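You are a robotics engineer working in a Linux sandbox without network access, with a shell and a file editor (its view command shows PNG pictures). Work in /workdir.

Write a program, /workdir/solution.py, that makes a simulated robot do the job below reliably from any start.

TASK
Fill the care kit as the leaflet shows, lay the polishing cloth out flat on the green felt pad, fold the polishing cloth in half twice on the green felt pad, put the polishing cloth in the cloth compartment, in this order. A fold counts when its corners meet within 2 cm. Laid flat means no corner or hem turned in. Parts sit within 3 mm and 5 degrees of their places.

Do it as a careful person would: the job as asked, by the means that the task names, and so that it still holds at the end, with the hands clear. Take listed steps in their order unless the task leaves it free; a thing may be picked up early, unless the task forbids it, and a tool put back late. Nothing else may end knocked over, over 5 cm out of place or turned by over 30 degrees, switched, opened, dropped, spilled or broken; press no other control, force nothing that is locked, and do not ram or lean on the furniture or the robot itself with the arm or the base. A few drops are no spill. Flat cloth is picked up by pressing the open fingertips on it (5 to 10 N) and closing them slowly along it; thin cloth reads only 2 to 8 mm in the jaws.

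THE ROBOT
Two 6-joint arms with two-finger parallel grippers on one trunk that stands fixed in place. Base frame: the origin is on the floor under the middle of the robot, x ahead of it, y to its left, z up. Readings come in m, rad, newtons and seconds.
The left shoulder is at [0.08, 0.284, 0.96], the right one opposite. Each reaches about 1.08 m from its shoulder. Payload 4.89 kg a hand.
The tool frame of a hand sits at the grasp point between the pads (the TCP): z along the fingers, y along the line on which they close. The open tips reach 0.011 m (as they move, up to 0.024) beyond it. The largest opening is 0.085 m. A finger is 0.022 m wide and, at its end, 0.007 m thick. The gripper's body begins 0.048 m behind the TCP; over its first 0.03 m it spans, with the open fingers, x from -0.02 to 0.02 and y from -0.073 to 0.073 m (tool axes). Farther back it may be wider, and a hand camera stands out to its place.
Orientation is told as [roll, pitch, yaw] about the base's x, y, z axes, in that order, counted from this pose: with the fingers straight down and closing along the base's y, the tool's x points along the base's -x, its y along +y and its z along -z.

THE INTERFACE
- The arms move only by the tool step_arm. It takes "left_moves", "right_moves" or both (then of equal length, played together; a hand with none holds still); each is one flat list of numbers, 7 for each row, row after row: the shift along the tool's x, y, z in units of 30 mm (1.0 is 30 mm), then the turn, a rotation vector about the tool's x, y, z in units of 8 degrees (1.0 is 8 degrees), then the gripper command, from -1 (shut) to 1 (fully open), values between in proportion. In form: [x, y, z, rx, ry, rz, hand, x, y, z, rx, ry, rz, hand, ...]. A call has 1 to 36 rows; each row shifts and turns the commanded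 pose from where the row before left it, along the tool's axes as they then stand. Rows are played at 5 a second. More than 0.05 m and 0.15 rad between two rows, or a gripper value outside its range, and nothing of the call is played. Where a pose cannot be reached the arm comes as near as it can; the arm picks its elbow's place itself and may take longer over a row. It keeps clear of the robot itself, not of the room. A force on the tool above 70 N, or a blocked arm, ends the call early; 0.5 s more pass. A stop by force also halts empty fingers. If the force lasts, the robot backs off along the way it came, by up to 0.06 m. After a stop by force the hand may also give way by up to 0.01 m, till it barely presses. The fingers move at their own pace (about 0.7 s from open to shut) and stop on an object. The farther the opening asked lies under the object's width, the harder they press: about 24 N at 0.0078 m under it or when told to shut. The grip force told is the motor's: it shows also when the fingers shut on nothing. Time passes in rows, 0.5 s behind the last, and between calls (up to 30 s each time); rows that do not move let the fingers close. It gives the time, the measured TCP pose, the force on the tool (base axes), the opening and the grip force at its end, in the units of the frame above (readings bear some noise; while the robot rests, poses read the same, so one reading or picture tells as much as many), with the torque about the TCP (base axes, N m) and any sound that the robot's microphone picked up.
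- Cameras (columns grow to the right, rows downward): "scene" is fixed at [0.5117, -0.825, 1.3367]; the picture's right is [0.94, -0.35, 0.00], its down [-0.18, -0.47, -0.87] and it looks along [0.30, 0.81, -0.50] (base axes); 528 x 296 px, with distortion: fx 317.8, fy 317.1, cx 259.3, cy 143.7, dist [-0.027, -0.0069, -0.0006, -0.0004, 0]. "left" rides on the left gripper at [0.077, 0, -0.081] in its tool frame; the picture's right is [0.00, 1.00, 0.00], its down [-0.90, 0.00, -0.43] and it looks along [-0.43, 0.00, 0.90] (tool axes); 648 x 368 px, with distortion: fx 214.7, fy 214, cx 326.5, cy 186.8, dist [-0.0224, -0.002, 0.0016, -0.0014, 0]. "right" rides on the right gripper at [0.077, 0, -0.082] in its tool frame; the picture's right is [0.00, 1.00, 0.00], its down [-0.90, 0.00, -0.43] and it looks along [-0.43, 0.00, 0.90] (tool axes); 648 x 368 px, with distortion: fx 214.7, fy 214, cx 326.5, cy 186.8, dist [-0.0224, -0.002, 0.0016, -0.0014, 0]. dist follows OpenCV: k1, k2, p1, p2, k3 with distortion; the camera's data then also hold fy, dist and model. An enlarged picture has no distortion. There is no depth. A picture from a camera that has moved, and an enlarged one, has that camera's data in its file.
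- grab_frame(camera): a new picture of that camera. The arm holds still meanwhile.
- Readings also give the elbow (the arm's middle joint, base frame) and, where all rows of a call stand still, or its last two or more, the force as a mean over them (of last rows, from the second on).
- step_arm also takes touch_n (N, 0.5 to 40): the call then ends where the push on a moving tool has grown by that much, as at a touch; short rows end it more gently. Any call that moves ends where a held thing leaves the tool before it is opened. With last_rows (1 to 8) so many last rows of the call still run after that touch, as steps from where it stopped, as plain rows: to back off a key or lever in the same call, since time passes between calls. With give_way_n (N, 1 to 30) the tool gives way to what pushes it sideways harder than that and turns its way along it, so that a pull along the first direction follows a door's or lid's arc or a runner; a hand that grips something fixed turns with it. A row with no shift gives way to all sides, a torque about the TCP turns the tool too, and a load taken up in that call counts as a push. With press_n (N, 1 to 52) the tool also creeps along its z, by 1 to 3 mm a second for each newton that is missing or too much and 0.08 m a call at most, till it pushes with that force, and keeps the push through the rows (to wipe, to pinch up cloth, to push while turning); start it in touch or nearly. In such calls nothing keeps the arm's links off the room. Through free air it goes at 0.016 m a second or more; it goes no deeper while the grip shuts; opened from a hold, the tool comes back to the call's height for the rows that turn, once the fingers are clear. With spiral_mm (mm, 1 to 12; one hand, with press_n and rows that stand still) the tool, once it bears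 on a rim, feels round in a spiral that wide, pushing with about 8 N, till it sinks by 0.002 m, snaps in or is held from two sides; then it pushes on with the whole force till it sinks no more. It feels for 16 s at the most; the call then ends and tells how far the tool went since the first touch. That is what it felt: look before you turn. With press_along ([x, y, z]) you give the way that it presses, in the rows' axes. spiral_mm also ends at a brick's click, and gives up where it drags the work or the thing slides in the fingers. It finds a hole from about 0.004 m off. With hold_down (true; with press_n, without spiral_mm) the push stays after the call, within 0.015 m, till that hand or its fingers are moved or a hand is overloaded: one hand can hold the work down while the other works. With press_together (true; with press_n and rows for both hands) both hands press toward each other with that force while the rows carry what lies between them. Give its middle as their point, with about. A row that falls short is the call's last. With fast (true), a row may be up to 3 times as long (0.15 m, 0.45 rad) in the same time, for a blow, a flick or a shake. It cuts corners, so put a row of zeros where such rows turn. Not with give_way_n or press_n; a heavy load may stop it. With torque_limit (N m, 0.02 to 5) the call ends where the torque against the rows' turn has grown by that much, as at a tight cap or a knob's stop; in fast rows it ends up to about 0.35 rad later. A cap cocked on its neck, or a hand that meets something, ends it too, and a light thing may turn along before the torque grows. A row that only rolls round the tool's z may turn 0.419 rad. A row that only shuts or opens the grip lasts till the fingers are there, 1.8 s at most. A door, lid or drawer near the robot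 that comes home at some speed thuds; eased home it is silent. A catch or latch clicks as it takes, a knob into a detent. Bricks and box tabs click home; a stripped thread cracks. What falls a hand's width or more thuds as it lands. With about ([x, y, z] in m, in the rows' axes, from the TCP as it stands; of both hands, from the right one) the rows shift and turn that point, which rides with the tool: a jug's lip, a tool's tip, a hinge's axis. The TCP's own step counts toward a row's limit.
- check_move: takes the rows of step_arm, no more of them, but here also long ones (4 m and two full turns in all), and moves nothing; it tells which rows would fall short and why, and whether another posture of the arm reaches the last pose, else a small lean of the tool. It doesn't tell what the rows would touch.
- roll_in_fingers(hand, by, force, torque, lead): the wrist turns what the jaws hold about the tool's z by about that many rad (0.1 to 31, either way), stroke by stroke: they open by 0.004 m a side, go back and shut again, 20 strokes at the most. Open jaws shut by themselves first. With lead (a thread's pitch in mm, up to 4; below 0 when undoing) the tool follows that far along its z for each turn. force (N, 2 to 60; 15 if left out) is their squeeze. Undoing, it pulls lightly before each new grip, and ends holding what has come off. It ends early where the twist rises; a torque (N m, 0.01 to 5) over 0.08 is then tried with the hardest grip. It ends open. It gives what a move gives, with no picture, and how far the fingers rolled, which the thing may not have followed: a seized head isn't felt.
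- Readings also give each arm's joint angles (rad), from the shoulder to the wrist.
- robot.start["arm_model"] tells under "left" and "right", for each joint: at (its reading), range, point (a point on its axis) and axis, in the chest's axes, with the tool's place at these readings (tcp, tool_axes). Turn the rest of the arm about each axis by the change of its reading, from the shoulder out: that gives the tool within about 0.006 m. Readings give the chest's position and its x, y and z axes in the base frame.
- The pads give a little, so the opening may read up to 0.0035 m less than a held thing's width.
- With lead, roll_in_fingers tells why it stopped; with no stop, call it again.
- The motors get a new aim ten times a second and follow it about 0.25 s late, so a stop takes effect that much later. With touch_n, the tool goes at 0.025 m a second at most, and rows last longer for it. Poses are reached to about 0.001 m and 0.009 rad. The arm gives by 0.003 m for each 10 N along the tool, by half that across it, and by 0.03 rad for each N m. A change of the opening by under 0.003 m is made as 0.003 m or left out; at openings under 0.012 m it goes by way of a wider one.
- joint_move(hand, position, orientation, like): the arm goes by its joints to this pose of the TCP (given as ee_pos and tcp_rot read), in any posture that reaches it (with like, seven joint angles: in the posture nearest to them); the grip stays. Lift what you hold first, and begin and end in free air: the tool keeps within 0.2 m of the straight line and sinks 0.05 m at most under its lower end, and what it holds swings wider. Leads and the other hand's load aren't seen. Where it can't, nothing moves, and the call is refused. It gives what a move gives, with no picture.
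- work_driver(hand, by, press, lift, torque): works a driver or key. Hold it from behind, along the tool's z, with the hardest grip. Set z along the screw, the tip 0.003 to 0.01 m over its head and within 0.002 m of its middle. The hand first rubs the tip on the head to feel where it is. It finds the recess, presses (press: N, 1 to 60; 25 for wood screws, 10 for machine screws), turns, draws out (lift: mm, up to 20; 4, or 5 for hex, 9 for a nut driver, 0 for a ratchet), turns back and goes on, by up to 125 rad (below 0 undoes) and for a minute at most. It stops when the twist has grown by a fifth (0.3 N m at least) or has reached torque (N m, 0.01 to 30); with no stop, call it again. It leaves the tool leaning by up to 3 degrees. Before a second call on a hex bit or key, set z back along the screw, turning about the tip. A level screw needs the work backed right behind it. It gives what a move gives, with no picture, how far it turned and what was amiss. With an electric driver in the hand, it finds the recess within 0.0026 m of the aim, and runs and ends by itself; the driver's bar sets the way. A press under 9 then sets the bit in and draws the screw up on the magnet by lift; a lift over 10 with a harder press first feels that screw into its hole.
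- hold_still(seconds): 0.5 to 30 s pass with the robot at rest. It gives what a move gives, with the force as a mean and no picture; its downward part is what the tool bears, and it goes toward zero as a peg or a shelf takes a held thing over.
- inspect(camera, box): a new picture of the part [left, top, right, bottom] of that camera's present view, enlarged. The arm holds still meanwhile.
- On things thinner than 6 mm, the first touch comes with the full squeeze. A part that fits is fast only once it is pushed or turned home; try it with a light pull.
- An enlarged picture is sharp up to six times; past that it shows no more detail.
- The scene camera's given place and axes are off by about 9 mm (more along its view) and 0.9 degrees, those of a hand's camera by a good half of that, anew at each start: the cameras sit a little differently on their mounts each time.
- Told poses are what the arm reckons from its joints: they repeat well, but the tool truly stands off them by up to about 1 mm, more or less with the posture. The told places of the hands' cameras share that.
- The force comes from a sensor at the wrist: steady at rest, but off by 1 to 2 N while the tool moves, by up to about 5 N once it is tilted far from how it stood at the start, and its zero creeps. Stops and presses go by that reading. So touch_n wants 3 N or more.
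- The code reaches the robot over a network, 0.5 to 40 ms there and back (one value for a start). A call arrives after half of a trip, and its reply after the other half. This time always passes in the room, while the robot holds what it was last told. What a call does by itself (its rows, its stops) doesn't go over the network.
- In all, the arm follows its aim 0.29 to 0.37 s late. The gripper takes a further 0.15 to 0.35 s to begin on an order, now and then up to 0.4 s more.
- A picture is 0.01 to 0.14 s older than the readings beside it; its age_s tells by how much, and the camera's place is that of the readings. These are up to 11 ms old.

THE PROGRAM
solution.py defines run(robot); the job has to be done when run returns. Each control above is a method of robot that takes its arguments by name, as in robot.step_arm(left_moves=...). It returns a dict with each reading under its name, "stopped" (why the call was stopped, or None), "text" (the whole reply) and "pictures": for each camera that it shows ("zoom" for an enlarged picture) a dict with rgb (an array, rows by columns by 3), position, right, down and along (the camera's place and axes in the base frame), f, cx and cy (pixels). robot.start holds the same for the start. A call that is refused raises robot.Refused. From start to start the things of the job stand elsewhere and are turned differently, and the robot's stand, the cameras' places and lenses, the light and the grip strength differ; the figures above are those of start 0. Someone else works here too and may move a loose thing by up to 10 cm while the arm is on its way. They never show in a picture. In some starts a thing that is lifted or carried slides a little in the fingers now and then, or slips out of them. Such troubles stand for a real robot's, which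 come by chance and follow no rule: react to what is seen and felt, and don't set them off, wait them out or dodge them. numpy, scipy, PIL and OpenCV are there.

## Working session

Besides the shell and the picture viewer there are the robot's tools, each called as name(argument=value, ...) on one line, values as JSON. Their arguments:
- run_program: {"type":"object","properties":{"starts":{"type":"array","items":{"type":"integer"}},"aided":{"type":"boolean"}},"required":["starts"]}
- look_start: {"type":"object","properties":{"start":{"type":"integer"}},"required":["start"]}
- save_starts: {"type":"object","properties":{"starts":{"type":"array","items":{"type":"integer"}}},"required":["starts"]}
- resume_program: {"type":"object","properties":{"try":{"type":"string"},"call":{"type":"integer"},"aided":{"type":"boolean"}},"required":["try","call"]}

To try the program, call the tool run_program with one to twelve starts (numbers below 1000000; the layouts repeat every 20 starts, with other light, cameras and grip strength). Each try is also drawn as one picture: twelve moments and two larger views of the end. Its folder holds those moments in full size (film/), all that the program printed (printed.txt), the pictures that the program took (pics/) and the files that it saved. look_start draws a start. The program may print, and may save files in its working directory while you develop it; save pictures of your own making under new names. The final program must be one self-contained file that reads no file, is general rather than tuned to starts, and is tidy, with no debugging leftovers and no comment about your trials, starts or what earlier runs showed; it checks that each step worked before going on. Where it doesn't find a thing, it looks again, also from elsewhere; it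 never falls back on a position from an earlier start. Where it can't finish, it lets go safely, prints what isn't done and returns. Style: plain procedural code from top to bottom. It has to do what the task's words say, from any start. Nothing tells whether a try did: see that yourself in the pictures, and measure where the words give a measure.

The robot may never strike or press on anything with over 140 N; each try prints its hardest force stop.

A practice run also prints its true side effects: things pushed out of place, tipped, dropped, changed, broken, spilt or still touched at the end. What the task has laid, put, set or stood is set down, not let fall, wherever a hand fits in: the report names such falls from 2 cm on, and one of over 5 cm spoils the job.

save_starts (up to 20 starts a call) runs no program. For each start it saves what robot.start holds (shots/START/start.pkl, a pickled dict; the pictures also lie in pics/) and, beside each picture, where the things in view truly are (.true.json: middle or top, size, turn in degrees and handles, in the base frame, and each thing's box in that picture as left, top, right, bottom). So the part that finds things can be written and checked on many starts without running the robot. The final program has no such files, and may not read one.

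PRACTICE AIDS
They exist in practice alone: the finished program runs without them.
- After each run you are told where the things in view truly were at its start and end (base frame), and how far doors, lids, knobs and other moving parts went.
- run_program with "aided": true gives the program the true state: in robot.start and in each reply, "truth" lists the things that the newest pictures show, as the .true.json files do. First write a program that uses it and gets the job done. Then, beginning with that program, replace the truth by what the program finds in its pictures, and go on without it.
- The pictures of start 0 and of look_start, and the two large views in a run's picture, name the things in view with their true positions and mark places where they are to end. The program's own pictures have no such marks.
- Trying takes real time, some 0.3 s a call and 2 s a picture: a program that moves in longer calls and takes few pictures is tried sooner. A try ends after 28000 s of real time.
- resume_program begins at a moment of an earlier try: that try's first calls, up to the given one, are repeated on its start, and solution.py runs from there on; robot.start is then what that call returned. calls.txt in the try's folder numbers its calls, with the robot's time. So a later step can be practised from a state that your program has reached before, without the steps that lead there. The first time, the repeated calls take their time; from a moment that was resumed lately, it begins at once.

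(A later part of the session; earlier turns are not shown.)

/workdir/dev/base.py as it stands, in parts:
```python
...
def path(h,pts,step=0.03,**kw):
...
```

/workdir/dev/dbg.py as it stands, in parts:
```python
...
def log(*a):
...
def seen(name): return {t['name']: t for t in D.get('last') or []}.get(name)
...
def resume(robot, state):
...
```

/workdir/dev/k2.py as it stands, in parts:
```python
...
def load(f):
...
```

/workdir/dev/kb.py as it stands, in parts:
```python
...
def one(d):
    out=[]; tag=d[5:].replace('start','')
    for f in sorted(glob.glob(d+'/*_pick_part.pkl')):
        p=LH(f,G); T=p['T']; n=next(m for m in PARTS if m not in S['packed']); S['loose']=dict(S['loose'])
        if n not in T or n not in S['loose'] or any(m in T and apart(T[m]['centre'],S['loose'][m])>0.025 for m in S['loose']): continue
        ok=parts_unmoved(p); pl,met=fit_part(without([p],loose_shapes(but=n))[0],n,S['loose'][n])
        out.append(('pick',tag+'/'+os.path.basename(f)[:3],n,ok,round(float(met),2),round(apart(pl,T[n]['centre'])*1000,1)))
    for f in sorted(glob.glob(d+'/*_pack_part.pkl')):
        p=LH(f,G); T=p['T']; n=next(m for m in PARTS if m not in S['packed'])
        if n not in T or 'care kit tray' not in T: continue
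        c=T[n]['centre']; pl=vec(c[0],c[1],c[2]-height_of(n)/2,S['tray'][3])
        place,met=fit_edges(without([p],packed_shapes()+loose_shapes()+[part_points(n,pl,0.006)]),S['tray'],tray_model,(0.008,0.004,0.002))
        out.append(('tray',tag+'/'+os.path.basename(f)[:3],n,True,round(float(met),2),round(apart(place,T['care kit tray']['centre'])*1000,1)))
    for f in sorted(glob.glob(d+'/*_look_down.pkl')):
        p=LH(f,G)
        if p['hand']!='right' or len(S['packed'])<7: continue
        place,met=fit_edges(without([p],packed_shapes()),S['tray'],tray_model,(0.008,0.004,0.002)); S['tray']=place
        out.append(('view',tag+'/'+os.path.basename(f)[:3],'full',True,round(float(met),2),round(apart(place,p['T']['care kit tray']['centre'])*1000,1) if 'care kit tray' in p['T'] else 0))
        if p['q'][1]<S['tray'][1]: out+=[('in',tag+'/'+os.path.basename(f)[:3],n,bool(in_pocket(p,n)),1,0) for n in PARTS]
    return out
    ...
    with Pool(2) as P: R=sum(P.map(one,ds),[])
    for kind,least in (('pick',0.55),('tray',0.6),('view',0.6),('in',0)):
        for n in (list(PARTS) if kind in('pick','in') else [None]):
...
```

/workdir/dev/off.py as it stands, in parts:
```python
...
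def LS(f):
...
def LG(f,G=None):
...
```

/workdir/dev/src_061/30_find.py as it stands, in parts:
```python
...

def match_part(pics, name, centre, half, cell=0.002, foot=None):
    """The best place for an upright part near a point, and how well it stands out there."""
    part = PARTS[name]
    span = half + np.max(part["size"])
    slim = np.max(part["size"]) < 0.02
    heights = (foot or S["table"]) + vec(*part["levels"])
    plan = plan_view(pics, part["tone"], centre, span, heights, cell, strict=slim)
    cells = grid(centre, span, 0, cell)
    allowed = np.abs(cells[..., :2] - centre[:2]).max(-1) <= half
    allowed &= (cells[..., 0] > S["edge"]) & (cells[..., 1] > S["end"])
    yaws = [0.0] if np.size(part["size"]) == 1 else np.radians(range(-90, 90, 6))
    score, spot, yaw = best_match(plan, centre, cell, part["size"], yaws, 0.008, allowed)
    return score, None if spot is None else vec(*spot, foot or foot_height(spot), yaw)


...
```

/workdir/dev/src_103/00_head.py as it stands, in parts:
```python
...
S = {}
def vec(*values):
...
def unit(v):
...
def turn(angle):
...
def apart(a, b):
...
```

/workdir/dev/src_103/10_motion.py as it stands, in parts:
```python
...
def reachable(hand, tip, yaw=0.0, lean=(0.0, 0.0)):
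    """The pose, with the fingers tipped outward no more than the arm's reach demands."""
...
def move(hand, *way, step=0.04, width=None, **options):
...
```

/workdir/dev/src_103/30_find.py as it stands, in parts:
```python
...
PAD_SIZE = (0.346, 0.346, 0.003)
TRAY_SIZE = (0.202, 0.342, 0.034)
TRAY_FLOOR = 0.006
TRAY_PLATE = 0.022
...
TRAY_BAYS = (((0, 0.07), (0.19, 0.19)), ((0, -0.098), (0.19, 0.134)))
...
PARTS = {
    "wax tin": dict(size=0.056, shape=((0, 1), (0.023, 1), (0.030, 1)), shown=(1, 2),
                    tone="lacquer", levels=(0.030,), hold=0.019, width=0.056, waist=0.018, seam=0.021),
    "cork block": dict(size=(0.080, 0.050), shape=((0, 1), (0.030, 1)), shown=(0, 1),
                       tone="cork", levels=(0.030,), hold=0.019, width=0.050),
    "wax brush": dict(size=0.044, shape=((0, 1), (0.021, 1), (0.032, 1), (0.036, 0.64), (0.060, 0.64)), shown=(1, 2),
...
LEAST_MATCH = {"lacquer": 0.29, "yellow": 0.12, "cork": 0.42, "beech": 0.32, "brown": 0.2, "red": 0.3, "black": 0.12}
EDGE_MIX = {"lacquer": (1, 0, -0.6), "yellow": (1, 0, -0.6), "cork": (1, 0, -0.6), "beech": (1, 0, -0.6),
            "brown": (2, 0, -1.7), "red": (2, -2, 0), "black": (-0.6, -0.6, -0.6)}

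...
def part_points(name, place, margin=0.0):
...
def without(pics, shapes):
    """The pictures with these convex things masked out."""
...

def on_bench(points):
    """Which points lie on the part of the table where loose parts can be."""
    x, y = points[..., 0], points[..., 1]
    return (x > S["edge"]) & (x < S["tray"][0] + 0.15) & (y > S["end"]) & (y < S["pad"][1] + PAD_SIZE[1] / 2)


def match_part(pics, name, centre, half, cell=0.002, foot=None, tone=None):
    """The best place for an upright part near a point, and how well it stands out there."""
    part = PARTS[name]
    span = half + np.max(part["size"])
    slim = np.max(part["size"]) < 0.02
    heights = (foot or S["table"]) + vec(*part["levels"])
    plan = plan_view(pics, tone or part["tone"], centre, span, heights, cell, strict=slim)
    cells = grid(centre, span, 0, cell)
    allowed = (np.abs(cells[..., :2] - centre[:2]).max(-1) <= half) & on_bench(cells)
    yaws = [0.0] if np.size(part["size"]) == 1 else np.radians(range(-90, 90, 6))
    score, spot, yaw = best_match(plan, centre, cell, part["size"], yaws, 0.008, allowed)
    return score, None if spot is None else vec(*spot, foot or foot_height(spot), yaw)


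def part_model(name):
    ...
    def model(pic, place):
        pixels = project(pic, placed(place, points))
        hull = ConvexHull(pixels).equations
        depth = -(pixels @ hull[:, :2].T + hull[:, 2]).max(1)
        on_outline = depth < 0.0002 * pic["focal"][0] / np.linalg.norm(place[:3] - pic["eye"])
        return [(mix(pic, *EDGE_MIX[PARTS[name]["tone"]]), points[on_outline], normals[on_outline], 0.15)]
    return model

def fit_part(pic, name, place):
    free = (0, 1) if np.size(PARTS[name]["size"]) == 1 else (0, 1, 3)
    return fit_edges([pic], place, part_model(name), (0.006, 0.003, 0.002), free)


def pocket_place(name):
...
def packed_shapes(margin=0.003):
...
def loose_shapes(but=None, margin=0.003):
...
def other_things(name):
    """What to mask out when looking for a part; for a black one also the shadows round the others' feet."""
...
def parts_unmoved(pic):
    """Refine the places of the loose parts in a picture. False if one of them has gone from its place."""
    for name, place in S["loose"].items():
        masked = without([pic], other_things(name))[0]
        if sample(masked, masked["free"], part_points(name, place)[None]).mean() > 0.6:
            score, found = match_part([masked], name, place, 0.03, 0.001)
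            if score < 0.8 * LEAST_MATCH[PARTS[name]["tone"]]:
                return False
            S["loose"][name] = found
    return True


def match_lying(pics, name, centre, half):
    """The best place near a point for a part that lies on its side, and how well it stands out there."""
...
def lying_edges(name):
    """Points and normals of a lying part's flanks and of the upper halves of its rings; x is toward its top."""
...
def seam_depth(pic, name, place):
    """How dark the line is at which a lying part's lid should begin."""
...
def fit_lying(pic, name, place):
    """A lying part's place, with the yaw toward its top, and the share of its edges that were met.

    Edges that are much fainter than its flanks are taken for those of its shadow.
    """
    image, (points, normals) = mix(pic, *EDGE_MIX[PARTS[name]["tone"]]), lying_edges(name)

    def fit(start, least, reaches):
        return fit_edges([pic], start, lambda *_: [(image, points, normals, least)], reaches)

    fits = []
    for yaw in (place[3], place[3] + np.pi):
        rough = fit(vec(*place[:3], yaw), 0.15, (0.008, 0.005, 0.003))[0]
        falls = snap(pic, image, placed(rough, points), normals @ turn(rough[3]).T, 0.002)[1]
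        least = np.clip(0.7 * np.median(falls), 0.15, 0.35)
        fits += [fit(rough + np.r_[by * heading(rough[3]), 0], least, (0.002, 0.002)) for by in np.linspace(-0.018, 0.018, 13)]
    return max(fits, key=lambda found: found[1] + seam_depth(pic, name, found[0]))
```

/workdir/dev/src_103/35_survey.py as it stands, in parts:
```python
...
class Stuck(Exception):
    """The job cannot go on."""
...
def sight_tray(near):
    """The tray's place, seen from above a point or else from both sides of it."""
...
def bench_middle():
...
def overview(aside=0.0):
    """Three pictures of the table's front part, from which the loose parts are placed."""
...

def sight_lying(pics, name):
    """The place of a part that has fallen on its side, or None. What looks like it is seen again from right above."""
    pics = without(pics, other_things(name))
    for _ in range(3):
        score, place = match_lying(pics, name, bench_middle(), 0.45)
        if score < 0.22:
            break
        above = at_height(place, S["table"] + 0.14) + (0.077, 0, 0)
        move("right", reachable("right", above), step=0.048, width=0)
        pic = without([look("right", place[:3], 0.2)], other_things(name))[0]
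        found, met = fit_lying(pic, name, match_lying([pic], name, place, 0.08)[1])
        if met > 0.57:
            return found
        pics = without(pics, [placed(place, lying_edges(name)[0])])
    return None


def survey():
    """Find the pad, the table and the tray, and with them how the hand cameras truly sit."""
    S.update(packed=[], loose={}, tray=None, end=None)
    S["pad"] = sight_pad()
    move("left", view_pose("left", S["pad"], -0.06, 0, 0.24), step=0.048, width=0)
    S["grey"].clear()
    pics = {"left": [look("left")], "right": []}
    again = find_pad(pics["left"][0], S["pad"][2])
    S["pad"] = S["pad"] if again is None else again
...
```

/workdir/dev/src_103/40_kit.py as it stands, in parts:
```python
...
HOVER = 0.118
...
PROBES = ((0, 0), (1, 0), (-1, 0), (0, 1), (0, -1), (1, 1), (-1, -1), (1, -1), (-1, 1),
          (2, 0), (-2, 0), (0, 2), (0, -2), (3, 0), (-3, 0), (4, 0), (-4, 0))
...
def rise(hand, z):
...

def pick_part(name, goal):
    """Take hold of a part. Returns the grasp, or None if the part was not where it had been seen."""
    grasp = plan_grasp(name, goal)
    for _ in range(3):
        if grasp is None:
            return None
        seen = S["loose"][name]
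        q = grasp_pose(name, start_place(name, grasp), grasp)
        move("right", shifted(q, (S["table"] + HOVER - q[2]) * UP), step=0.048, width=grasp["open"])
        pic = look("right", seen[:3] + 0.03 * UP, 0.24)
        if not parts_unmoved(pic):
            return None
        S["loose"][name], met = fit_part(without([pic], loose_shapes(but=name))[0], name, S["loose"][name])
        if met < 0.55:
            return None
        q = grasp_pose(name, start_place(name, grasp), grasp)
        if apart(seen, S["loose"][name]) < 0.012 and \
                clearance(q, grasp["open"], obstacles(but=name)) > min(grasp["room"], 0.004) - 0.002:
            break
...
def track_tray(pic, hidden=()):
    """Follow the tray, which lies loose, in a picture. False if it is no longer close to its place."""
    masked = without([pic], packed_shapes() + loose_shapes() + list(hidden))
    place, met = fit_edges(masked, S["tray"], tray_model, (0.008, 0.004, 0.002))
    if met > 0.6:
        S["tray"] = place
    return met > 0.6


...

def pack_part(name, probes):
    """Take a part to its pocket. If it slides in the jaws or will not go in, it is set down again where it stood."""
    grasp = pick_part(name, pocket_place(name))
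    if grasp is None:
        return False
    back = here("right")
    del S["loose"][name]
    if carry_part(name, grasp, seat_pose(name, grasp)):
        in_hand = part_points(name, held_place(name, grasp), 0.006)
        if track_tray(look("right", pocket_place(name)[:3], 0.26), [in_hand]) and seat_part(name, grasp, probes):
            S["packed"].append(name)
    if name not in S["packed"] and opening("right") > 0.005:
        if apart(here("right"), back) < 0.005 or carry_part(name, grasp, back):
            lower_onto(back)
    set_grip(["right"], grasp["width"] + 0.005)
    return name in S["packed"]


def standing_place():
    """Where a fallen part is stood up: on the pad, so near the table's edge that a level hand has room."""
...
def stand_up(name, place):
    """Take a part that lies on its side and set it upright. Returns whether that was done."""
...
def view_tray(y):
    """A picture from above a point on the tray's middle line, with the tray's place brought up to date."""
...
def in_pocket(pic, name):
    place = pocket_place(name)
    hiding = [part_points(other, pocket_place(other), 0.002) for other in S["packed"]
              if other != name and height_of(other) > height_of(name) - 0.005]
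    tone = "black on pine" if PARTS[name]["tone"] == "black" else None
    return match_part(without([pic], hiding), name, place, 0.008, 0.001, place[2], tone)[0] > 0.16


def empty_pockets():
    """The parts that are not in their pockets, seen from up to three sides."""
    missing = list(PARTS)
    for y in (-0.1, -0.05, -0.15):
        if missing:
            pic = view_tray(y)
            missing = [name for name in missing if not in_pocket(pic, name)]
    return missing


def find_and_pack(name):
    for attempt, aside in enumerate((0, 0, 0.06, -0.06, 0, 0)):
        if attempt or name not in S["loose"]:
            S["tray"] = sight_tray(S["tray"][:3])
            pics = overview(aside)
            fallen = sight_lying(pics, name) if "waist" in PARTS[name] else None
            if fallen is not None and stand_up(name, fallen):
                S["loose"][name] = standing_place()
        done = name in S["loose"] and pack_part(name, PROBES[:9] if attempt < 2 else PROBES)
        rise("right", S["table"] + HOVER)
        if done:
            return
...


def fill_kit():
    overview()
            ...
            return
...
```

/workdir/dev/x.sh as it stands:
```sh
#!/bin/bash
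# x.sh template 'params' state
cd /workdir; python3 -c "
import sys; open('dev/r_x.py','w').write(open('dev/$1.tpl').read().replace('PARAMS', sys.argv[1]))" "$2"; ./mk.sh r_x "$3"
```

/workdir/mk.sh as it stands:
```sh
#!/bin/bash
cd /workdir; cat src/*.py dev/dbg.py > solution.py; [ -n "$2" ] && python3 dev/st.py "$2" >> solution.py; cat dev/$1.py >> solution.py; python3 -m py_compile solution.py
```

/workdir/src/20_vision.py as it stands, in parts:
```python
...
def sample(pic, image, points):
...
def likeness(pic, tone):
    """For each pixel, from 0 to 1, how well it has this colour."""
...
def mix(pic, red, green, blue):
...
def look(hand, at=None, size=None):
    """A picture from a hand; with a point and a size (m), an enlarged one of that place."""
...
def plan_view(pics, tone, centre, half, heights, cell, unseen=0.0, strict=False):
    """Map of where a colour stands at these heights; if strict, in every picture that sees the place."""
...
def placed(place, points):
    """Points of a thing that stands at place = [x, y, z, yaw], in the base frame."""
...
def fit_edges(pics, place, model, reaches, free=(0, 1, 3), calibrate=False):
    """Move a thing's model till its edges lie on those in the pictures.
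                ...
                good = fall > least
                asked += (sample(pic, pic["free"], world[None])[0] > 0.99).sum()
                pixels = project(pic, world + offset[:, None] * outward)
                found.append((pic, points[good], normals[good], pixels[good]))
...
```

View /workdir/v/a.png

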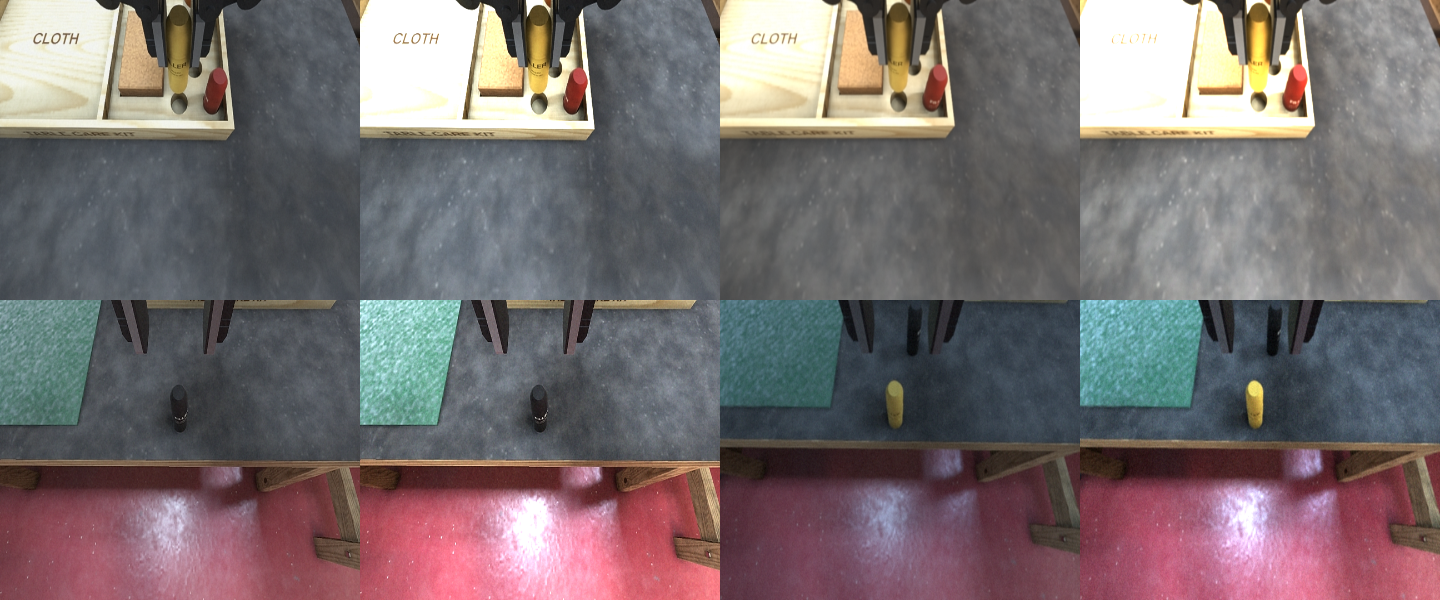

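```bash
cd /workdir; python3 - <<'E'
s=open('src/30_find.py').read()
s=s.replace('''    free = (0, 1) if np.size(PARTS[name]["size"]) == 1 else (0, 1, 3)
    return fit_edges([pic], place, part_model(name), (0.006, 0.003, 0.002), free)
''','''    """An upright part's place by its outline, which is tried at several distances from the camera."""
    free = (0, 1) if np.size(PARTS[name]["size"]) == 1 else (0, 1, 3)
    away = np.r_[unit(place[:2] - pic["eye"][:2]), 0, 0]
    fits = [fit_edges([pic], place + by * away, part_model(name), (0.006, 0.003, 0.002), free)
            for by in (0, -0.008, 0.008, -0.016, 0.016)]
    return max(fits, key=lambda fit: fit[1])
''')
open('src/30_find.py','w').write(s)
s=open('src/20_vision.py').read()
s=s.replace('''                asked += (sample(pic, pic["free"], world[None])[0] > 0.99).sum()
''','''                asked += (good | (sample(pic, pic["free"] * ~pic["glare"], world[None])[0] > 0.99)).sum()
''')
open('src/20_vision.py','w').write(s)
s=open('src/40_kit.py').read()
s=s.replace('''    place, met = fit_edges(masked, S["tray"], tray_model, (0.008, 0.004, 0.002))
''','''    fits = [fit_edges(masked, S["tray"], tray_model, reaches) for reaches in ((0.003, 0.002), (0.008, 0.004, 0.002))]
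    place, met = max(fits, key=lambda fit: fit[1])
''')
open('src/40_kit.py','w').write(s)
s=open('dev/kb.py').read()
s=s.replace("        place,met=fit_edges(without([p],packed_shapes()+loose_shapes()+[part_points(n,pl,0.006)]),S['tray'],tray_model,(0.008,0.004,0.002))\n",
"""        m=without([p],packed_shapes()+loose_shapes()+[part_points(n,pl,0.006)]); F=lambda t:max([fit_edges(m,t,tray_model,r) for r in ((0.003,0.002),(0.008,0.004,0.002))],key=lambda f:f[1])
        place,met=F(S['tray'])
        out.append(('off',tag+'/'+os.path.basename(f)[:3],n,True,round(1-max(F(S['tray']+o)[1] for o in ((0.03,0,0,0),(0,0.03,0,0),(0,-0.02,0,0))),2),0))
""").replace("('view',0.6)","('view',0.6),('off',0.4)")
open('dev/kb.py','w').write(s)
E
python3 dev/kb.py '095 103' | grep -v '^in.*BAD 0'; python3 dev/kb.py '095 103' 125| grep -v '^in.*BAD 0'
```

```text
pick wax tin 27 met [0.52  0.748 0.8  ] err [1.2  1.64 6.8 ] BAD 3 [('095_130/022', True, 0.52, 4.9), ('095_130/027', True, 0.58, 6.8), ('103_307/012', False, 1.0, 1.5)]
pick cork block 23 met [0.8   0.824 0.88 ] err [1.1  1.68 2.1 ] BAD 0 []
pick wax brush 20 met [0.82 0.82 0.84] err [1.05 1.52 1.9 ] BAD 0 []
pick oil bottle 25 met [0.84 0.86 0.88] err [1.2 1.5 1.7] BAD 1 [('103_130/018', False, 0.88, 1.1)]
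pick red wax stick 23 met [1. 1. 1.] err [0.9  1.82 2.2 ] BAD 0 []
pick yellow wax stick 21 met [0.95 1.   1.  ] err [0.9 2.  2.2] BAD 0 []
pick black wax stick 24 met [0.63  0.73  0.885] err [1.1  1.87 2.1 ] BAD 0 []
tray None 147 met [0.87 0.92 0.97] err [1.  1.9 2.7] BAD 0 []
view None 58 met [0.96 0.97 0.98] err [1.  1.6 2.1] BAD 0 []
off None 147 met [0.04  0.206 0.5  ] err [0. 0. 0.] BAD 36 [('095_120/030', True, np.float64(0.17), 0), ('095_128/030', True, np.float64(0.25), 0), ('095_134/030', True, np.float64(0.15), 0), ('095_135/015', True, np.float64(0.28), 0)]
pick wax tin 27 met [0.62 0.76 0.86] err [1.4  2.06 6.5 ] BAD 3 [('095_130/022', True, 0.62, 5.9), ('095_130/027', True, 0.65, 6.5), ('103_307/012', False, 1.0, 0.6)]
pick cork block 23 met [0.77  0.828 0.88 ] err [1.1 1.6 1.7] BAD 1 [('103_312/014', False, 0.77, 1.6)]
pick wax brush 20 met [0.73  0.814 0.895] err [0.85 1.71 2.1 ] BAD 0 []
pick oil bottle 25 met [0.72 0.76 0.87] err [1.2 1.6 1.7] BAD 0 []
pick red wax stick 23 met [0.99 1.   1.  ] err [0.9  1.74 2.2 ] BAD 0 []
pick yellow wax stick 21 met [0.59 0.74 0.97] err [1.4 2.1 4.4] BAD 2 [('103_130/034', True, 0.74, 3.2), ('103_303/022', True, 0.72, 4.4)]
pick black wax stick 24 met [0.66  0.739 0.895] err [1.1 1.8 2. ] BAD 0 []
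tray None 147 met [0.88 0.94 0.98] err [1.  1.9 2.7] BAD 0 []
view None 58 met [0.76 0.93 0.98] err [1.  1.6 2.2] BAD 0 []
off None 147 met [0.   0.05 0.23] err [0. 0. 0.] BAD 125 [('095_120/015', True, np.float64(0.28), 0), ('095_120/017', True, np.float64(0.22), 0), ('095_120/024', True, np.float64(0.23), 0), ('095_120/026', True, np.float64(0.12), 0)]
```

```bash
cd /workdir; cat > dev/x18.tpl <<'E'

P = dict(order=()); P.update(PARAMS)
def run(robot):
    resume(robot, STATE); S['loose'] = {}
    try:
        for name in P['order']:
            find_and_pack(name); view_tray(-0.1); print(name, seen(name) and seen(name)['centre'], round(S['now']['t']))
    except Stuck as e: print(e)
    for l in open('log.txt'):
        if l.startswith('   !') and 'sight_tray' not in l or 'reach' in l or 'stopped' in l and 'as was asked' not in l: print(l.strip()[:200])
E
dev/x.sh x18 'dict(order=("red wax stick","yellow wax stick","black wax stick","oil bottle","wax tin"))' 100_start142/lying.state
```

```text
(no output)
```

resume_program(try="100_start142", call=48, aided=true)

```text
start 142: the program ran to its end; ended at 243 s after 102 calls; force stops 0; side effects: none; picture: runs/104_start142/film.png
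truly, at the start (base frame, m): cork block middle [0.752, -0.131, 0.755], turned -90.0 degrees; wax tin middle [0.757, -0.05, 0.756], turned -58.0 degrees; wax brush middle [0.75, -0.31, 0.77], turned 153.0 degrees; oil bottle middle [0.671, -0.068, 0.786], turned -131.0 degrees; yellow wax stick middle [0.691, -0.425, 0.771], turned 44.0 degrees; red wax stick middle [0.731, -0.386, 0.771], turned -48.0 degrees; black wax stick middle [0.677, -0.156, 0.771], turned 173.0 degrees; polishing cloth middle [0.911, 0.526, 0.759], its own corners [[0.82, 0.546, 0.746], [0.835, 0.468, 0.756], [0.999, 0.542, 0.741], [0.944, 0.636, 0.741]], 26% lying open; green felt pad top [0.845, 0.165, 0.743], turned -90.0 degrees; cloth compartment top [0.912, -0.15, 0.746], turned -90.0 degrees; care kit tray middle [0.912, -0.22, 0.757], turned -90.0 degrees
truly, at the end (base frame, m): cork block middle [0.752, -0.131, 0.755], turned -90.0 degrees; wax tin middle [0.761, 0.014, 0.771], turned -157.0 degrees; wax brush middle [0.721, -0.32, 0.77], turned 153.0 degrees; oil bottle middle [0.657, -0.014, 0.757], turned -165.0 degrees; yellow wax stick middle [0.704, 0.052, 0.774], turned -144.0 degrees; red wax stick middle [0.744, 0.054, 0.752], turned -89.0 degrees; black wax stick middle [0.68, -0.196, 0.749], turned -175.0 degrees; polishing cloth middle [0.911, 0.526, 0.759], its own corners [[0.82, 0.546, 0.746], [0.835, 0.468, 0.756], [0.999, 0.542, 0.741], [0.944, 0.636, 0.741]], 26% lying open; green felt pad top [0.845, 0.165, 0.743], turned -90.0 degrees; cloth compartment top [0.913, -0.151, 0.746], turned -90.0 degrees; care kit tray middle [0.913, -0.221, 0.757], turned -90.0 degrees
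the red wax stick could not be packed
! lying red wax stick [0.77, -0.396, 0.738, 6.044] 0.9 [0.77, -0.396, 0.749]
! stand_up red wax stick True
! lying red wax stick [0.654, -0.003, 0.741, 0.365] 0.29 [0.704, 0.053, 0.774]
! lying red wax stick [0.72, 0.067, 0.741, 3.783] 0.48 [0.704, 0.053, 0.774]
! lying red wax stick [0.651, -0.053, 0.738, 3.429] 0.42 [0.704, 0.053, 0.774]
! lying red wax stick [0.655, -0.003, 0.741, 0.419] 0.28 [0.704, 0.053, 0.774]
! lying red wax stick [0.677, -0.045, 0.738, 3.404] 0.4 [0.704, 0.053, 0.774]
! lying red wax stick [0.717, 0.07, 0.741, 4.025] 0.55 [0.704, 0.053, 0.774]
! lying red wax stick [0.701, 0.065, 0.741, 4.877] 0.45 [0.704, 0.053, 0.774]
! lying red wax stick [0.682, -0.46, 0.738, 1.375] 0.82 [0.704, 0.053, 0.774]
! stand_up red wax stick True
! lying red wax stick [0.713, 0.05, 0.741, 0.487] 0.29 [0.744, 0.054, 0.752]
! lying red wax stick [0.653, -0.058, 0.738, 3.438] 0.44 [0.744, 0.054, 0.752]
! lying red wax stick [0.651, -0.053, 0.738, 3.429] 0.43 [0.744, 0.054, 0.752]
! lying red wax stick [0.653, -0.058, 0.738, 3.394] 0.39 [0.744, 0.054, 0.752]
! lying red wax stick [0.771, -0.007, 0.738, 3.454] 0.53 [0.744, 0.054, 0.752]
! lying red wax stick [0.651, -0.052, 0.738, 3.4] 0.42 [0.744, 0.054, 0.752]
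```

```bash
cd /workdir; grep -v "^STATE" runs/104_start142/log.txt | sed -n '8,48p' | cut -c1-170; python3 dev/mp.py 3 480 '104_start142/00[5-9]*' '104_start142/010*'
```

```text
#7 t=96.1 find_and_pack/overview r q=[0.7624, -0.4622, 0.9578, -0.0004, -0.192, 0.004] F=[-1.1, -0.3, 0.0] w=0.0  
#8 PIC 004_overview right
   spot {'cork block': 4, 'wax tin': 19, 'wax brush': 2, 'oil bottle': 64}
#9 t=100.0 find_and_pack/sight_lying r q=[0.8431, -0.3962, 0.877, 0.005, -0.01, -0.0021] F=[0.1, -0.2, -0.3] w=0.0  
#10 PIC 005_sight_lying right
   ! lying red wax stick [0.77, -0.396, 0.738, 6.044] 0.9 [0.77, -0.396, 0.749]
#11 t=103.1 find_and_pack/stand_up r q=[0.7923, -0.4026, 0.8002, -0.2384, -0.3806, 0.0896] F=[-1.1, 0.0, 0.8] w=0.0341  
#12 t=106.3 find_and_pack/stand_up r q=[0.7678, -0.3948, 0.745, -0.2366, -0.3862, 0.0961] F=[-1.2, 0.4, 0.2] w=0.0341  
#13 t=107.7 stand_up/set_grip r q=[0.7678, -0.3948, 0.7448, -0.2366, -0.3862, 0.0961] F=[-0.9, 0.2, 0.1] w=0.0177  
#14 t=114.5 find_and_pack/stand_up r q=[0.7078, 0.0534, 0.8065, -0.0061, 1.167, -0.0026] F=[2.8, -0.1, 0.8] w=0.0177  
#15 t=115.3 stand_up/lower_onto r q=[0.7066, 0.0535, 0.8064, -0.0023, 1.171, -0.0081] F=[1.7, -0.2, 0.7] w=0.0177  
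#16 t=118.9 stand_up/lower_onto r q=[0.7069, 0.0538, 0.771, 0.0026, 1.168, 0.0066] F=[2.0, -1.2, 1.9] w=0.0177 stopped in row 13 (right hand): the force on the tool chang
#17 t=120.3 stand_up/set_grip r q=[0.7069, 0.0538, 0.771, 0.0026, 1.168, 0.0066] F=[1.6, -1.7, 1.1] w=0.0344  
#18 t=123.8 find_and_pack/stand_up r q=[0.6602, 0.0534, 0.8782, 0.0, 0.0, -0.004] F=[-1.0, 0.3, -0.5] w=0.0344  
   ! stand_up red wax stick True
   plan {'turn': 0.0, 'along': 0.0, 'width': 0.018, 'lean': 0.0, 'end': 0.0, 'start': 0.0, 'open': 0.038, 'room': 0.006}
#19 t=125.0 pack_part/pick_part r q=[0.7037, 0.0531, 0.8566, -0.0, 0.0, -0.002] F=[-0.3, 0.4, -0.4] w=0.0384  
#20 PIC 006_pick_part right
#21 t=127.3 find_and_pack/sight_tray r q=[0.7608, -0.2211, 0.9763, 0.0017, -0.098, 0.0068] F=[-0.3, 0.0, 0.2] w=0.0384  
#22 PIC 007_sight_tray right
#23 t=129.5 find_and_pack/overview r q=[0.7615, -0.1433, 0.9576, 0.0003, -0.203, -0.003] F=[-0.9, 0.1, -0.1] w=0.0  
#24 PIC 008_overview right
#25 t=131.8 find_and_pack/overview r q=[0.7618, -0.3005, 0.9581, 0.0, -0.202, 0.0] F=[-0.5, 0.0, 0.5] w=0.0  
#26 PIC 009_overview right
#27 t=133.2 find_and_pack/overview r q=[0.7614, -0.4613, 0.9585, 0.0, -0.197, 0.0] F=[-0.6, 0.4, 0.3] w=0.0  
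#28 PIC 010_overview right
   spot {'cork block': 4, 'wax tin': 18, 'wax brush': 2, 'oil bottle': 65, 'red wax stick': 12}
#29 t=138.6 find_and_pack/sight_lying r q=[0.7788, 0.0704, 0.8784, 0.0, -0.004, -0.004] F=[0.4, 0.2, -1.3] w=0.0  
#30 PIC 011_sight_lying right
   ! lying red wax stick [0.654, -0.003, 0.741, 0.365] 0.29 [0.704, 0.053, 0.774]
#31 t=140.2 find_and_pack/sight_lying r q=[0.7307, 0.012, 0.8771, -0.002, 0.007, 0.007] F=[0.0, 0.2, -0.1] w=0.0  
#32 PIC 012_sight_lying right
   ! lying red wax stick [0.72, 0.067, 0.741, 3.783] 0.48 [0.704, 0.053, 0.774]
#33 t=141.9 find_and_pack/sight_lying r q=[0.7543, -0.0315, 0.8787, -0.0, -0.001, 0.0] F=[-0.9, -0.6, -0.1] w=0.0  
#34 PIC 013_sight_lying right
   ! lying red wax stick [0.651, -0.053, 0.738, 3.429] 0.42 [0.704, 0.053, 0.774]
   plan {'turn': 0.0, 'along': 0.0, 'width': 0.018, 'lean': 0.0, 'end': 0.0, 'start': 0.0, 'open': 0.038, 'room': 0.006}
#35 t=144.3 pack_part/pick_part r q=[0.7012, 0.064, 0.8567, 0.0, -0.001, -0.001] F=[-1.2, 0.2, -0.5] w=0.0381  
#36 PIC 014_pick_part right
#37 t=147.4 find_and_pack/sight_tray r q=[0.7622, -0.2196, 0.9777, 0.002, -0.102, -0.0002] F=[-0.7, -0.2, -0.8] w=0.0381  
#38 PIC 015_sight_tray right
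```

View /workdir/v/a.png

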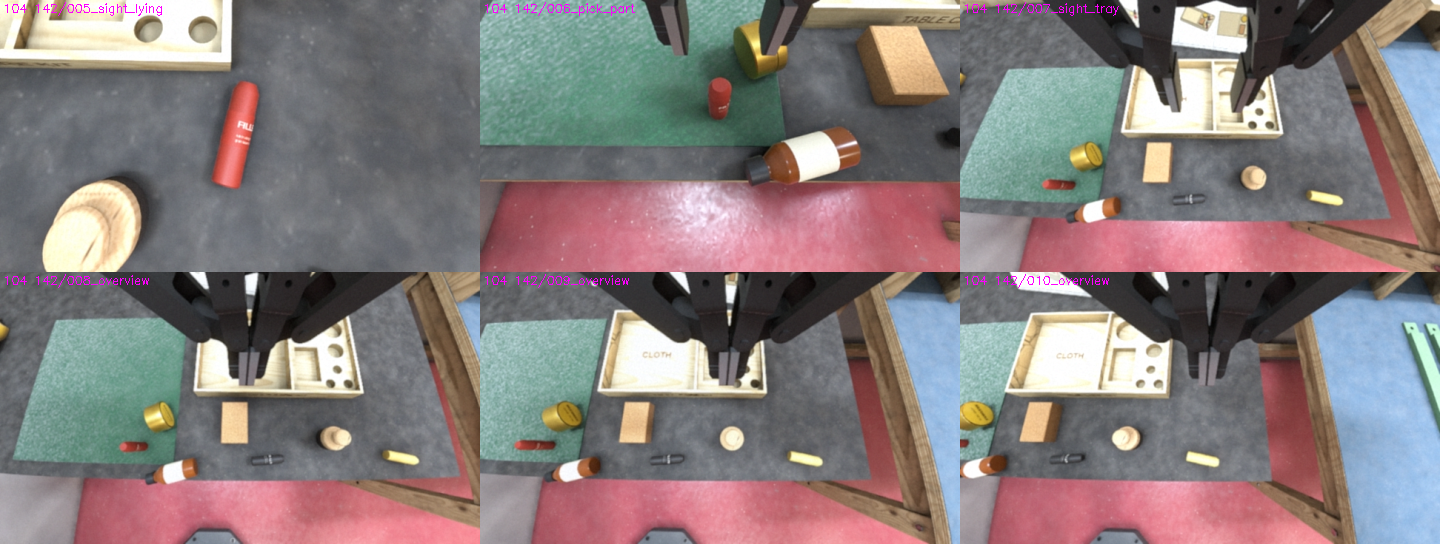

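```bash
cd /workdir; python3 - <<'E'
s=open('src/30_find.py').read()
s=s.replace('''    for name, place in S["loose"].items():
        masked = without([pic], other_things(name))[0]
        if sample(masked, masked["free"], part_points(name, place)[None]).mean() > 0.6:
            score, found = match_part([masked], name, place, 0.03, 0.001)
            if score < 0.8 * LEAST_MATCH[PARTS[name]["tone"]]:
                return False
            S["loose"][name] = found
    return True
''','''    unmoved = True
    for name, place in S["loose"].items():
        masked = without([pic], other_things(name))[0]
        if sample(masked, masked["free"], part_points(name, place)[None]).mean() > 0.6:
            score, found = match_part([masked], name, place, 0.03, 0.001)
            if score > 0.8 * LEAST_MATCH[PARTS[name]["tone"]]:
                S["loose"][name] = found
            else:
                unmoved = False
    return unmoved
''')
s=s.replace('''    return max(fits, key=lambda found: found[1] + seam_depth(pic, name, found[0]))
''','''    place, met = max(fits, key=lambda found: found[1] + seam_depth(pic, name, found[0]))
    coloured = sample(pic, likeness(pic, PARTS[name]["tone"]), placed(place, points - 0.0015 * normals)[None]).mean()
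    return place, met * (coloured > 0.08)
''')
open('src/30_find.py','w').write(s)
s=open('src/40_kit.py').read()
s=s.replace('''def pick_part(name, goal):
    """Take hold of a part. Returns the grasp, or None if the part was not where it had been seen."""''','''def pick_part(name, goal, insist):
    """Take hold of a part. Returns the grasp, or None if things were not where they had been seen."""''')
s=s.replace('if not parts_unmoved(pic):','if not parts_unmoved(pic) and not insist:')
s=s.replace('''def pack_part(name, probes):
    """Take a part to its pocket. If it slides in the jaws or will not go in, it is set down again where it stood."""
    grasp = pick_part(name, pocket_place(name))
''','''def pack_part(name, insist):
    """Take a part to its pocket. If it slides in the jaws or will not go in, it is set down again where it stood.

    To insist is to feel for the pocket farther afield, and to go on although a neighbour is not recognised.
    """
    grasp, probes = pick_part(name, pocket_place(name), insist), PROBES if insist else PROBES[:9]
''')
s=s.replace('pack_part(name, PROBES[:9] if attempt < 2 else PROBES)','pack_part(name, attempt > 1)')
open('src/40_kit.py','w').write(s)
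E
cat > /tmp/e.py <<'E'
exec(open('dev/off.py').read())
N=("oil bottle","wax tin","red wax stick","yellow wax stick","black wax stick")
for k,n in zip((4,8,12,16,20),N):
    p=LS(f'102_start142/{k:03d}'); c=vec(*p['T'][n]['centre']); p=without([p],other_things(n))[0]; sc,pl=match_lying([p],n,c,0.08); pl,met=fit_lying(p,n,pl)
    pts,nr=lying_edges(n); print(n,round(met,2),[round(float(sample(p,likeness(p,PARTS[m]['tone']),placed(pl,pts-0.0015*nr)[None]).mean()),2) for m in N])
E
python3 /tmp/e.py; dev/x.sh x18 'dict(order=("red wax stick","yellow wax stick","black wax stick","oil bottle","wax tin"))' 100_start142/lying.state
```

```text
oil bottle 0.64 [0.36, 0.01, 0.05, 0.0, 0.01]
wax tin 0.8 [0.03, 0.36, 0.0, 0.63, 0.0]
red wax stick 0.9 [0.0, 0.0, 0.97, 0.0, 0.0]
yellow wax stick 0.95 [0.01, 0.98, 0.0, 0.83, 0.0]
black wax stick 0.74 [0.0, 0.0, 0.0, 0.0, 0.4]
```

resume_program(try="100_start142", call=48, aided=true)

```text
start 142: the program ran to its end; ended at 583 s after 283 calls; force stops 0; side effects: none; picture: runs/105_start142/film.png
truly, at the start (base frame, m): cork block middle [0.752, -0.131, 0.755], turned -90.0 degrees; wax tin middle [0.757, -0.05, 0.756], turned -58.0 degrees; wax brush middle [0.75, -0.31, 0.77], turned 153.0 degrees; oil bottle middle [0.671, -0.068, 0.786], turned -131.0 degrees; yellow wax stick middle [0.691, -0.425, 0.771], turned 44.0 degrees; red wax stick middle [0.731, -0.386, 0.771], turned -48.0 degrees; black wax stick middle [0.677, -0.156, 0.771], turned 173.0 degrees; polishing cloth middle [0.911, 0.526, 0.759], its own corners [[0.82, 0.546, 0.746], [0.835, 0.468, 0.756], [0.999, 0.542, 0.741], [0.944, 0.636, 0.741]], 26% lying open; green felt pad top [0.845, 0.165, 0.743], turned -90.0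 degrees; cloth compartment top [0.912, -0.15, 0.746], turned -90.0 degrees; care kit tray middle [0.912, -0.22, 0.757], turned -90.0 degrees
truly, at the end (base frame, m): cork block middle [0.752, -0.131, 0.755], turned -90.0 degrees; wax tin middle [0.969, -0.292, 0.762], turned -57.0 degrees; wax brush middle [0.721, -0.32, 0.77], turned 153.0 degrees; oil bottle middle [0.915, -0.357, 0.792], turned 123.0 degrees; yellow wax stick middle [0.835, -0.334, 0.777], turned 147.0 degrees; red wax stick middle [0.836, -0.372, 0.777], turned -56.0 degrees; black wax stick middle [0.868, -0.354, 0.777], turned -104.0 degrees; polishing cloth middle [0.911, 0.526, 0.759], its own corners [[0.82, 0.546, 0.746], [0.835, 0.468, 0.756], [0.999, 0.542, 0.741], [0.944, 0.636, 0.741]], 26% lying open; green felt pad top [0.845, 0.165, 0.743], turned -90.0 degrees; cloth compartment top [0.913, -0.151, 0.746], turned -90.0 degrees; care kit tray middle [0.913, -0.221, 0.757], turned -90.0 degrees; leaflet middle [1.19, -0.171, 0.873], turned -100.0 degrees
red wax stick [0.836, -0.372, 0.777] 264
yellow wax stick [0.835, -0.334, 0.777] 351
black wax stick [0.868, -0.354, 0.777] 452
oil bottle [0.915, -0.357, 0.792] 518
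wax tin [0.969, -0.292, 0.762] 582
! lying red wax stick [0.769, -0.395, 0.738, 6.043] 0.9 [0.77, -0.396, 0.749]
! stand_up red wax stick True
! lying red wax stick [0.655, -0.003, 0.741, 0.366] 0.0 [0.703, 0.053, 0.774]
! lying red wax stick [0.721, 0.06, 0.741, 3.505] 0.54 [0.703, 0.053, 0.774]
! lying red wax stick [0.651, -0.053, 0.738, 3.402] 0.0 [0.703, 0.053, 0.774]
! lying red wax stick [0.664, 0.002, 0.741, 3.581] 0.0 [0.703, 0.053, 0.774]
! lying red wax stick [0.724, 0.058, 0.741, 3.377] 0.61 [0.703, 0.053, 0.774]
! stand_up red wax stick True
! lying red wax stick [0.683, 0.051, 0.741, 3.139] 0.9 [0.685, 0.051, 0.752]
! stand_up red wax stick True
! lying yellow wax stick [0.681, -0.465, 0.738, 4.508] 0.95 [0.682, -0.465, 0.749]
! stand_up yellow wax stick True
! lying yellow wax stick [0.707, 0.031, 0.741, 1.758] 0.28 [0.703, 0.052, 0.774]
! lying yellow wax stick [0.765, 0.008, 0.741, 3.525] 0.69 [0.703, 0.052, 0.774]
! stand_up yellow wax stick False
! lying black wax stick [0.679, -0.196, 0.738, 4.802] 0.74 [0.68, -0.196, 0.749]
! stand_up black wax stick True
! lying black wax stick [0.659, 0.003, 0.738, 1.956] 0.55 [0.705, 0.053, 0.774]
! lying black wax stick [0.654, 0.024, 0.738, 5.012] 0.0 [0.705, 0.053, 0.774]
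! lying black wax stick [0.702, 0.065, 0.741, 4.881] 0.46 [0.705, 0.053, 0.774]
! lying black wax stick [0.768, 0.001, 0.741, 3.387] 0.0 [0.705, 0.053, 0.774]
! lying black wax stick [0.65, 0.023, 0.738, 1.677] 0.0 [0.705, 0.053, 0.774]
! lying black wax stick [0.666, 0.017, 0.738, 2.286] 0.0 [0.705, 0.053, 0.774]
! lying oil bottle [0.656, -0.013, 0.738, 1.823] 0.69 [0.657, -0.014, 0.757]
! stand_up oil bottle True
! lying wax tin [0.76, 0.007, 0.741, 5.094] 0.56 [0.759, 0.013, 0.77]
! lying wax tin [0.758, 0.014, 0.741, 5.088] 0.76 [0.759, 0.013, 0.77]
! stand_up wax tin True
```

```bash
cd /workdir; python3 - <<'E'
s=open('src/35_survey.py').read()
a=s.index('def sight_lying('); b=s.index('def survey(')
s=s[:a]+'''def sight_lying(pics, name):
    """The place of a part that has fallen on its side, or None.

    What looks like it is seen again from right above, where an upright part cannot pass for a lying one.
    """
    pics = without(pics, other_things(name))
    for _ in range(3):
        score, place = match_lying(pics, name, bench_middle(), 0.45)
        if score < 0.22:
            break
        pics = without(pics, [placed(place, lying_edges(name)[0])])
        for _ in range(2):
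            move("right", reachable("right", vec(place[0] + 0.077, place[1], S["table"] + 0.14)), step=0.048, width=0)
            pic = without([look("right", place[:3], 0.2)], other_things(name))[0]
            place, met = fit_lying(pic, name, match_lying([pic], name, place, 0.08)[1])
            if met < 0.55:
                break
            if met > 0.6 and apart(place, pic["eye"]) < 0.02:
                return place
    return None


'''+s[b:]
open('src/35_survey.py','w').write(s)
E
grep -n "sight_lying r\|sight_lying" runs/105_start142/log.txt | head -3 | cut -c1-140; python3 - <<'E'
exec(open('/workdir/dev/off.py').read())
import os; os.chdir('/workdir')
for f in sorted(glob.glob('runs/105_start142/*sight_lying.pkl'))[:3]+sorted(glob.glob('runs/105_start142/*sight_lying.pkl'))[-2:]:
    p=LG(f); print(p['eye']-p['q'][:3],p['q'])
E
python3 dev/mp.py 3 480 '103_start139/02[3-9]*' '103_start139/03[01]*'
```

```text
11:#9 t=98.8 find_and_pack/sight_lying r q=[0.846, -0.3972, 0.8787, 0.0, -0.004, -0.004] F=[-0.2, 1.0, 0.2] w=0.0  
12:#10 PIC 005_sight_lying right
35:#29 t=137.2 find_and_pack/sight_lying r q=[0.7798, 0.0685, 0.8754, -0.002, -0.005, -0.009] F=[-0.2, -0.5, -0.2] w=0.0  
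[-0.0752  0.0068  0.1027] [ 0.846  -0.3972  0.8787  0.     -0.004  -0.004 ]
[-0.0754  0.0072  0.1032] [ 0.7798  0.0685  0.8754 -0.002  -0.005  -0.009 ]
[-0.0756  0.0058  0.1026] [ 0.7307  0.0324  0.8782 -0.002   0.      0.007 ]
[-0.0786  0.0044  0.1004] [ 0.8337  0.0276  0.8758 -0.0018  0.029   0.0159]
[-0.0765  0.0062  0.1019] [ 0.8381  0.0037  0.8783 -0.002   0.007   0.002 ]
```

```bash
cd /workdir; python3 - <<'E'
s=open('src/35_survey.py').read()
s=s.replace("met > 0.6 and apart(place, pic[\"eye\"]) < 0.02:","met > 0.6 and apart(place, pic[\"eye\"]) < 0.025:")
open('src/35_survey.py','w').write(s)
s=open('src/30_find.py').read()
s=s.replace('''def on_bench(''','''def tray_height(name, place):
    """Height of the floor in which a part stands on the tray, or else of the walls on which it lies."""
    local = ((part_points(name, place) - S["tray"][:3]) @ turn(S["tray"][3]))[:, :2]
    for (centre, size), floor in zip(TRAY_BAYS, (TRAY_FLOOR, TRAY_PLATE)):
        if (np.abs(local - centre) < np.divide(size, 2) + 0.002).all():
            return S["table"] + floor
    return S["table"] + TRAY_SIZE[2]


def on_tray(place):
    return place[2] > S["table"] + PAD_SIZE[2] + 0.001


def on_bench(''')
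s=s.replace('''        return [(mix(pic, *EDGE_MIX[PARTS[name]["tone"]]), points[on_outline], normals[on_outline], 0.15)]
''','''        image = mix(pic, *EDGE_MIX["on pine" if on_tray(place) else PARTS[name]["tone"]])
        return [(image, points[on_outline], normals[on_outline], 0.15)]
''')
s=s.replace('''"black": (-0.6, -0.6, -0.6)}''','''"black": (-0.6, -0.6, -0.6), "on pine": (0, 0, -1)}''')
s=s.replace('''def match_part(pics, name, centre, half, cell=0.002, foot=None, tone=None):''','''def match_part(pics, name, centre, half, cell=0.002, foot=None):''')
s=s.replace('''    plan = plan_view(pics, tone or part["tone"], centre, span, heights, cell, strict=slim)
''','''    tone = "black on pine" if foot and part["tone"] == "black" else part["tone"]
    plan = plan_view(pics, tone, centre, span, heights, cell, strict=slim)
''')
s=s.replace('''    """The best place for an upright part near a point, and how well it stands out there."""''','''    """The best place near a point for an upright part, and how well it stands out. In the tray, give its foot's height."""''')
open('src/30_find.py','w').write(s)
s=open('src/40_kit.py').read()
s=s.replace('''    tone = "black on pine" if PARTS[name]["tone"] == "black" else None
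    return match_part(without([pic], hiding), name, place, 0.008, 0.001, place[2], tone)[0] > 0.16
''','''    return match_part(without([pic], hiding), name, place, 0.008, 0.001, place[2])[0] > 0.16
''')
s=s.replace('''def empty_pockets():''','''def sight_on_tray(name):
    """The place of a part that has come down upright on the tray, or None."""
    best = (LEAST_MATCH[PARTS[name]["tone"]], None)
    for y in (-0.06, 0.06):
        pics, foot = without([view_tray(y)], packed_shapes()), S["table"] + TRAY_PLATE
        for _ in range(2):
            score, place = match_part(pics, name, S["tray"], 0.17, foot=foot)
            foot = tray_height(name, place)
        if score > best[0] and np.abs((place - S["tray"])[:3] @ turn(S["tray"][3]) / TRAY_SIZE)[:2].max() < 0.5:
            best = (score, vec(*place[:2], foot, place[3]))
    return best[1]


def empty_pockets():''')
a=s.index('def find_and_pack('); b=s.index('def fill_kit(')
s=s[:a]+'''def search_for(name, aside):
    """Look over the bench anew for a part that may have been moved or may have fallen."""
    S["tray"] = sight_tray(S["tray"][:3])
    pics = overview(aside)
    fallen = sight_lying(pics, name) if "waist" in PARTS[name] else None
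    if fallen is not None and stand_up(name, fallen):
        S["loose"][name] = standing_place()
    elif name not in S["loose"]:
        place = sight_on_tray(name)
        if place is not None:
            S["loose"][name] = place


def find_and_pack(name):
    for attempt, aside in enumerate((0, 0, 0.06, -0.06, 0, 0)):
        if attempt or name not in S["loose"]:
            search_for(name, aside)
        done = name in S["loose"] and pack_part(name, attempt > 1)
        rise("right", S["table"] + HOVER)
        if done:
            return
    raise Stuck(f"the {name} could not be packed")


'''+s[b:]
open('src/40_kit.py','w').write(s)
E
cat > dev/mkstate.py <<'E'
# mkstate.py RUN PICNUM CALL tag : a state file from a picture's saved S, valid after that call
import sys,glob,pickle,re
d='runs/'+sys.argv[1]; S=pickle.load(open(glob.glob(f'{d}/{sys.argv[2]}_*.pkl')[0],'rb'))['S']; pickle.dump(S,open(f'{d}/{sys.argv[4]}.state','wb'))
L=open(d+'/log.txt').read().split('\n'); i=max(k for k,l in enumerate(L) if l.startswith(f'#{sys.argv[3]} ')); L.insert(i+1,f'STATE {sys.argv[4]} {sys.argv[3]}'); open(d+'/log.txt','w').write('\n'.join(L))
E
python3 dev/mkstate.py 103_start139 020 58 fell; echo "hook('sight_on_tray', lambda o, n: log('   ! on tray', n, o is not None and r3(o, 3), seen(n) and seen(n)['centre']))" >> dev/dbg.py; sed -i "s/if l.startswith('   !') and 'sight_tray' not in l/if l.startswith(('   !','   fit','   plan')) and 'sight_tray' not in l/" dev/x18.tpl; dev/x.sh x18 'dict(order=("cork block",))' 103_start139/fell.state
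```

```text
(no output)
```

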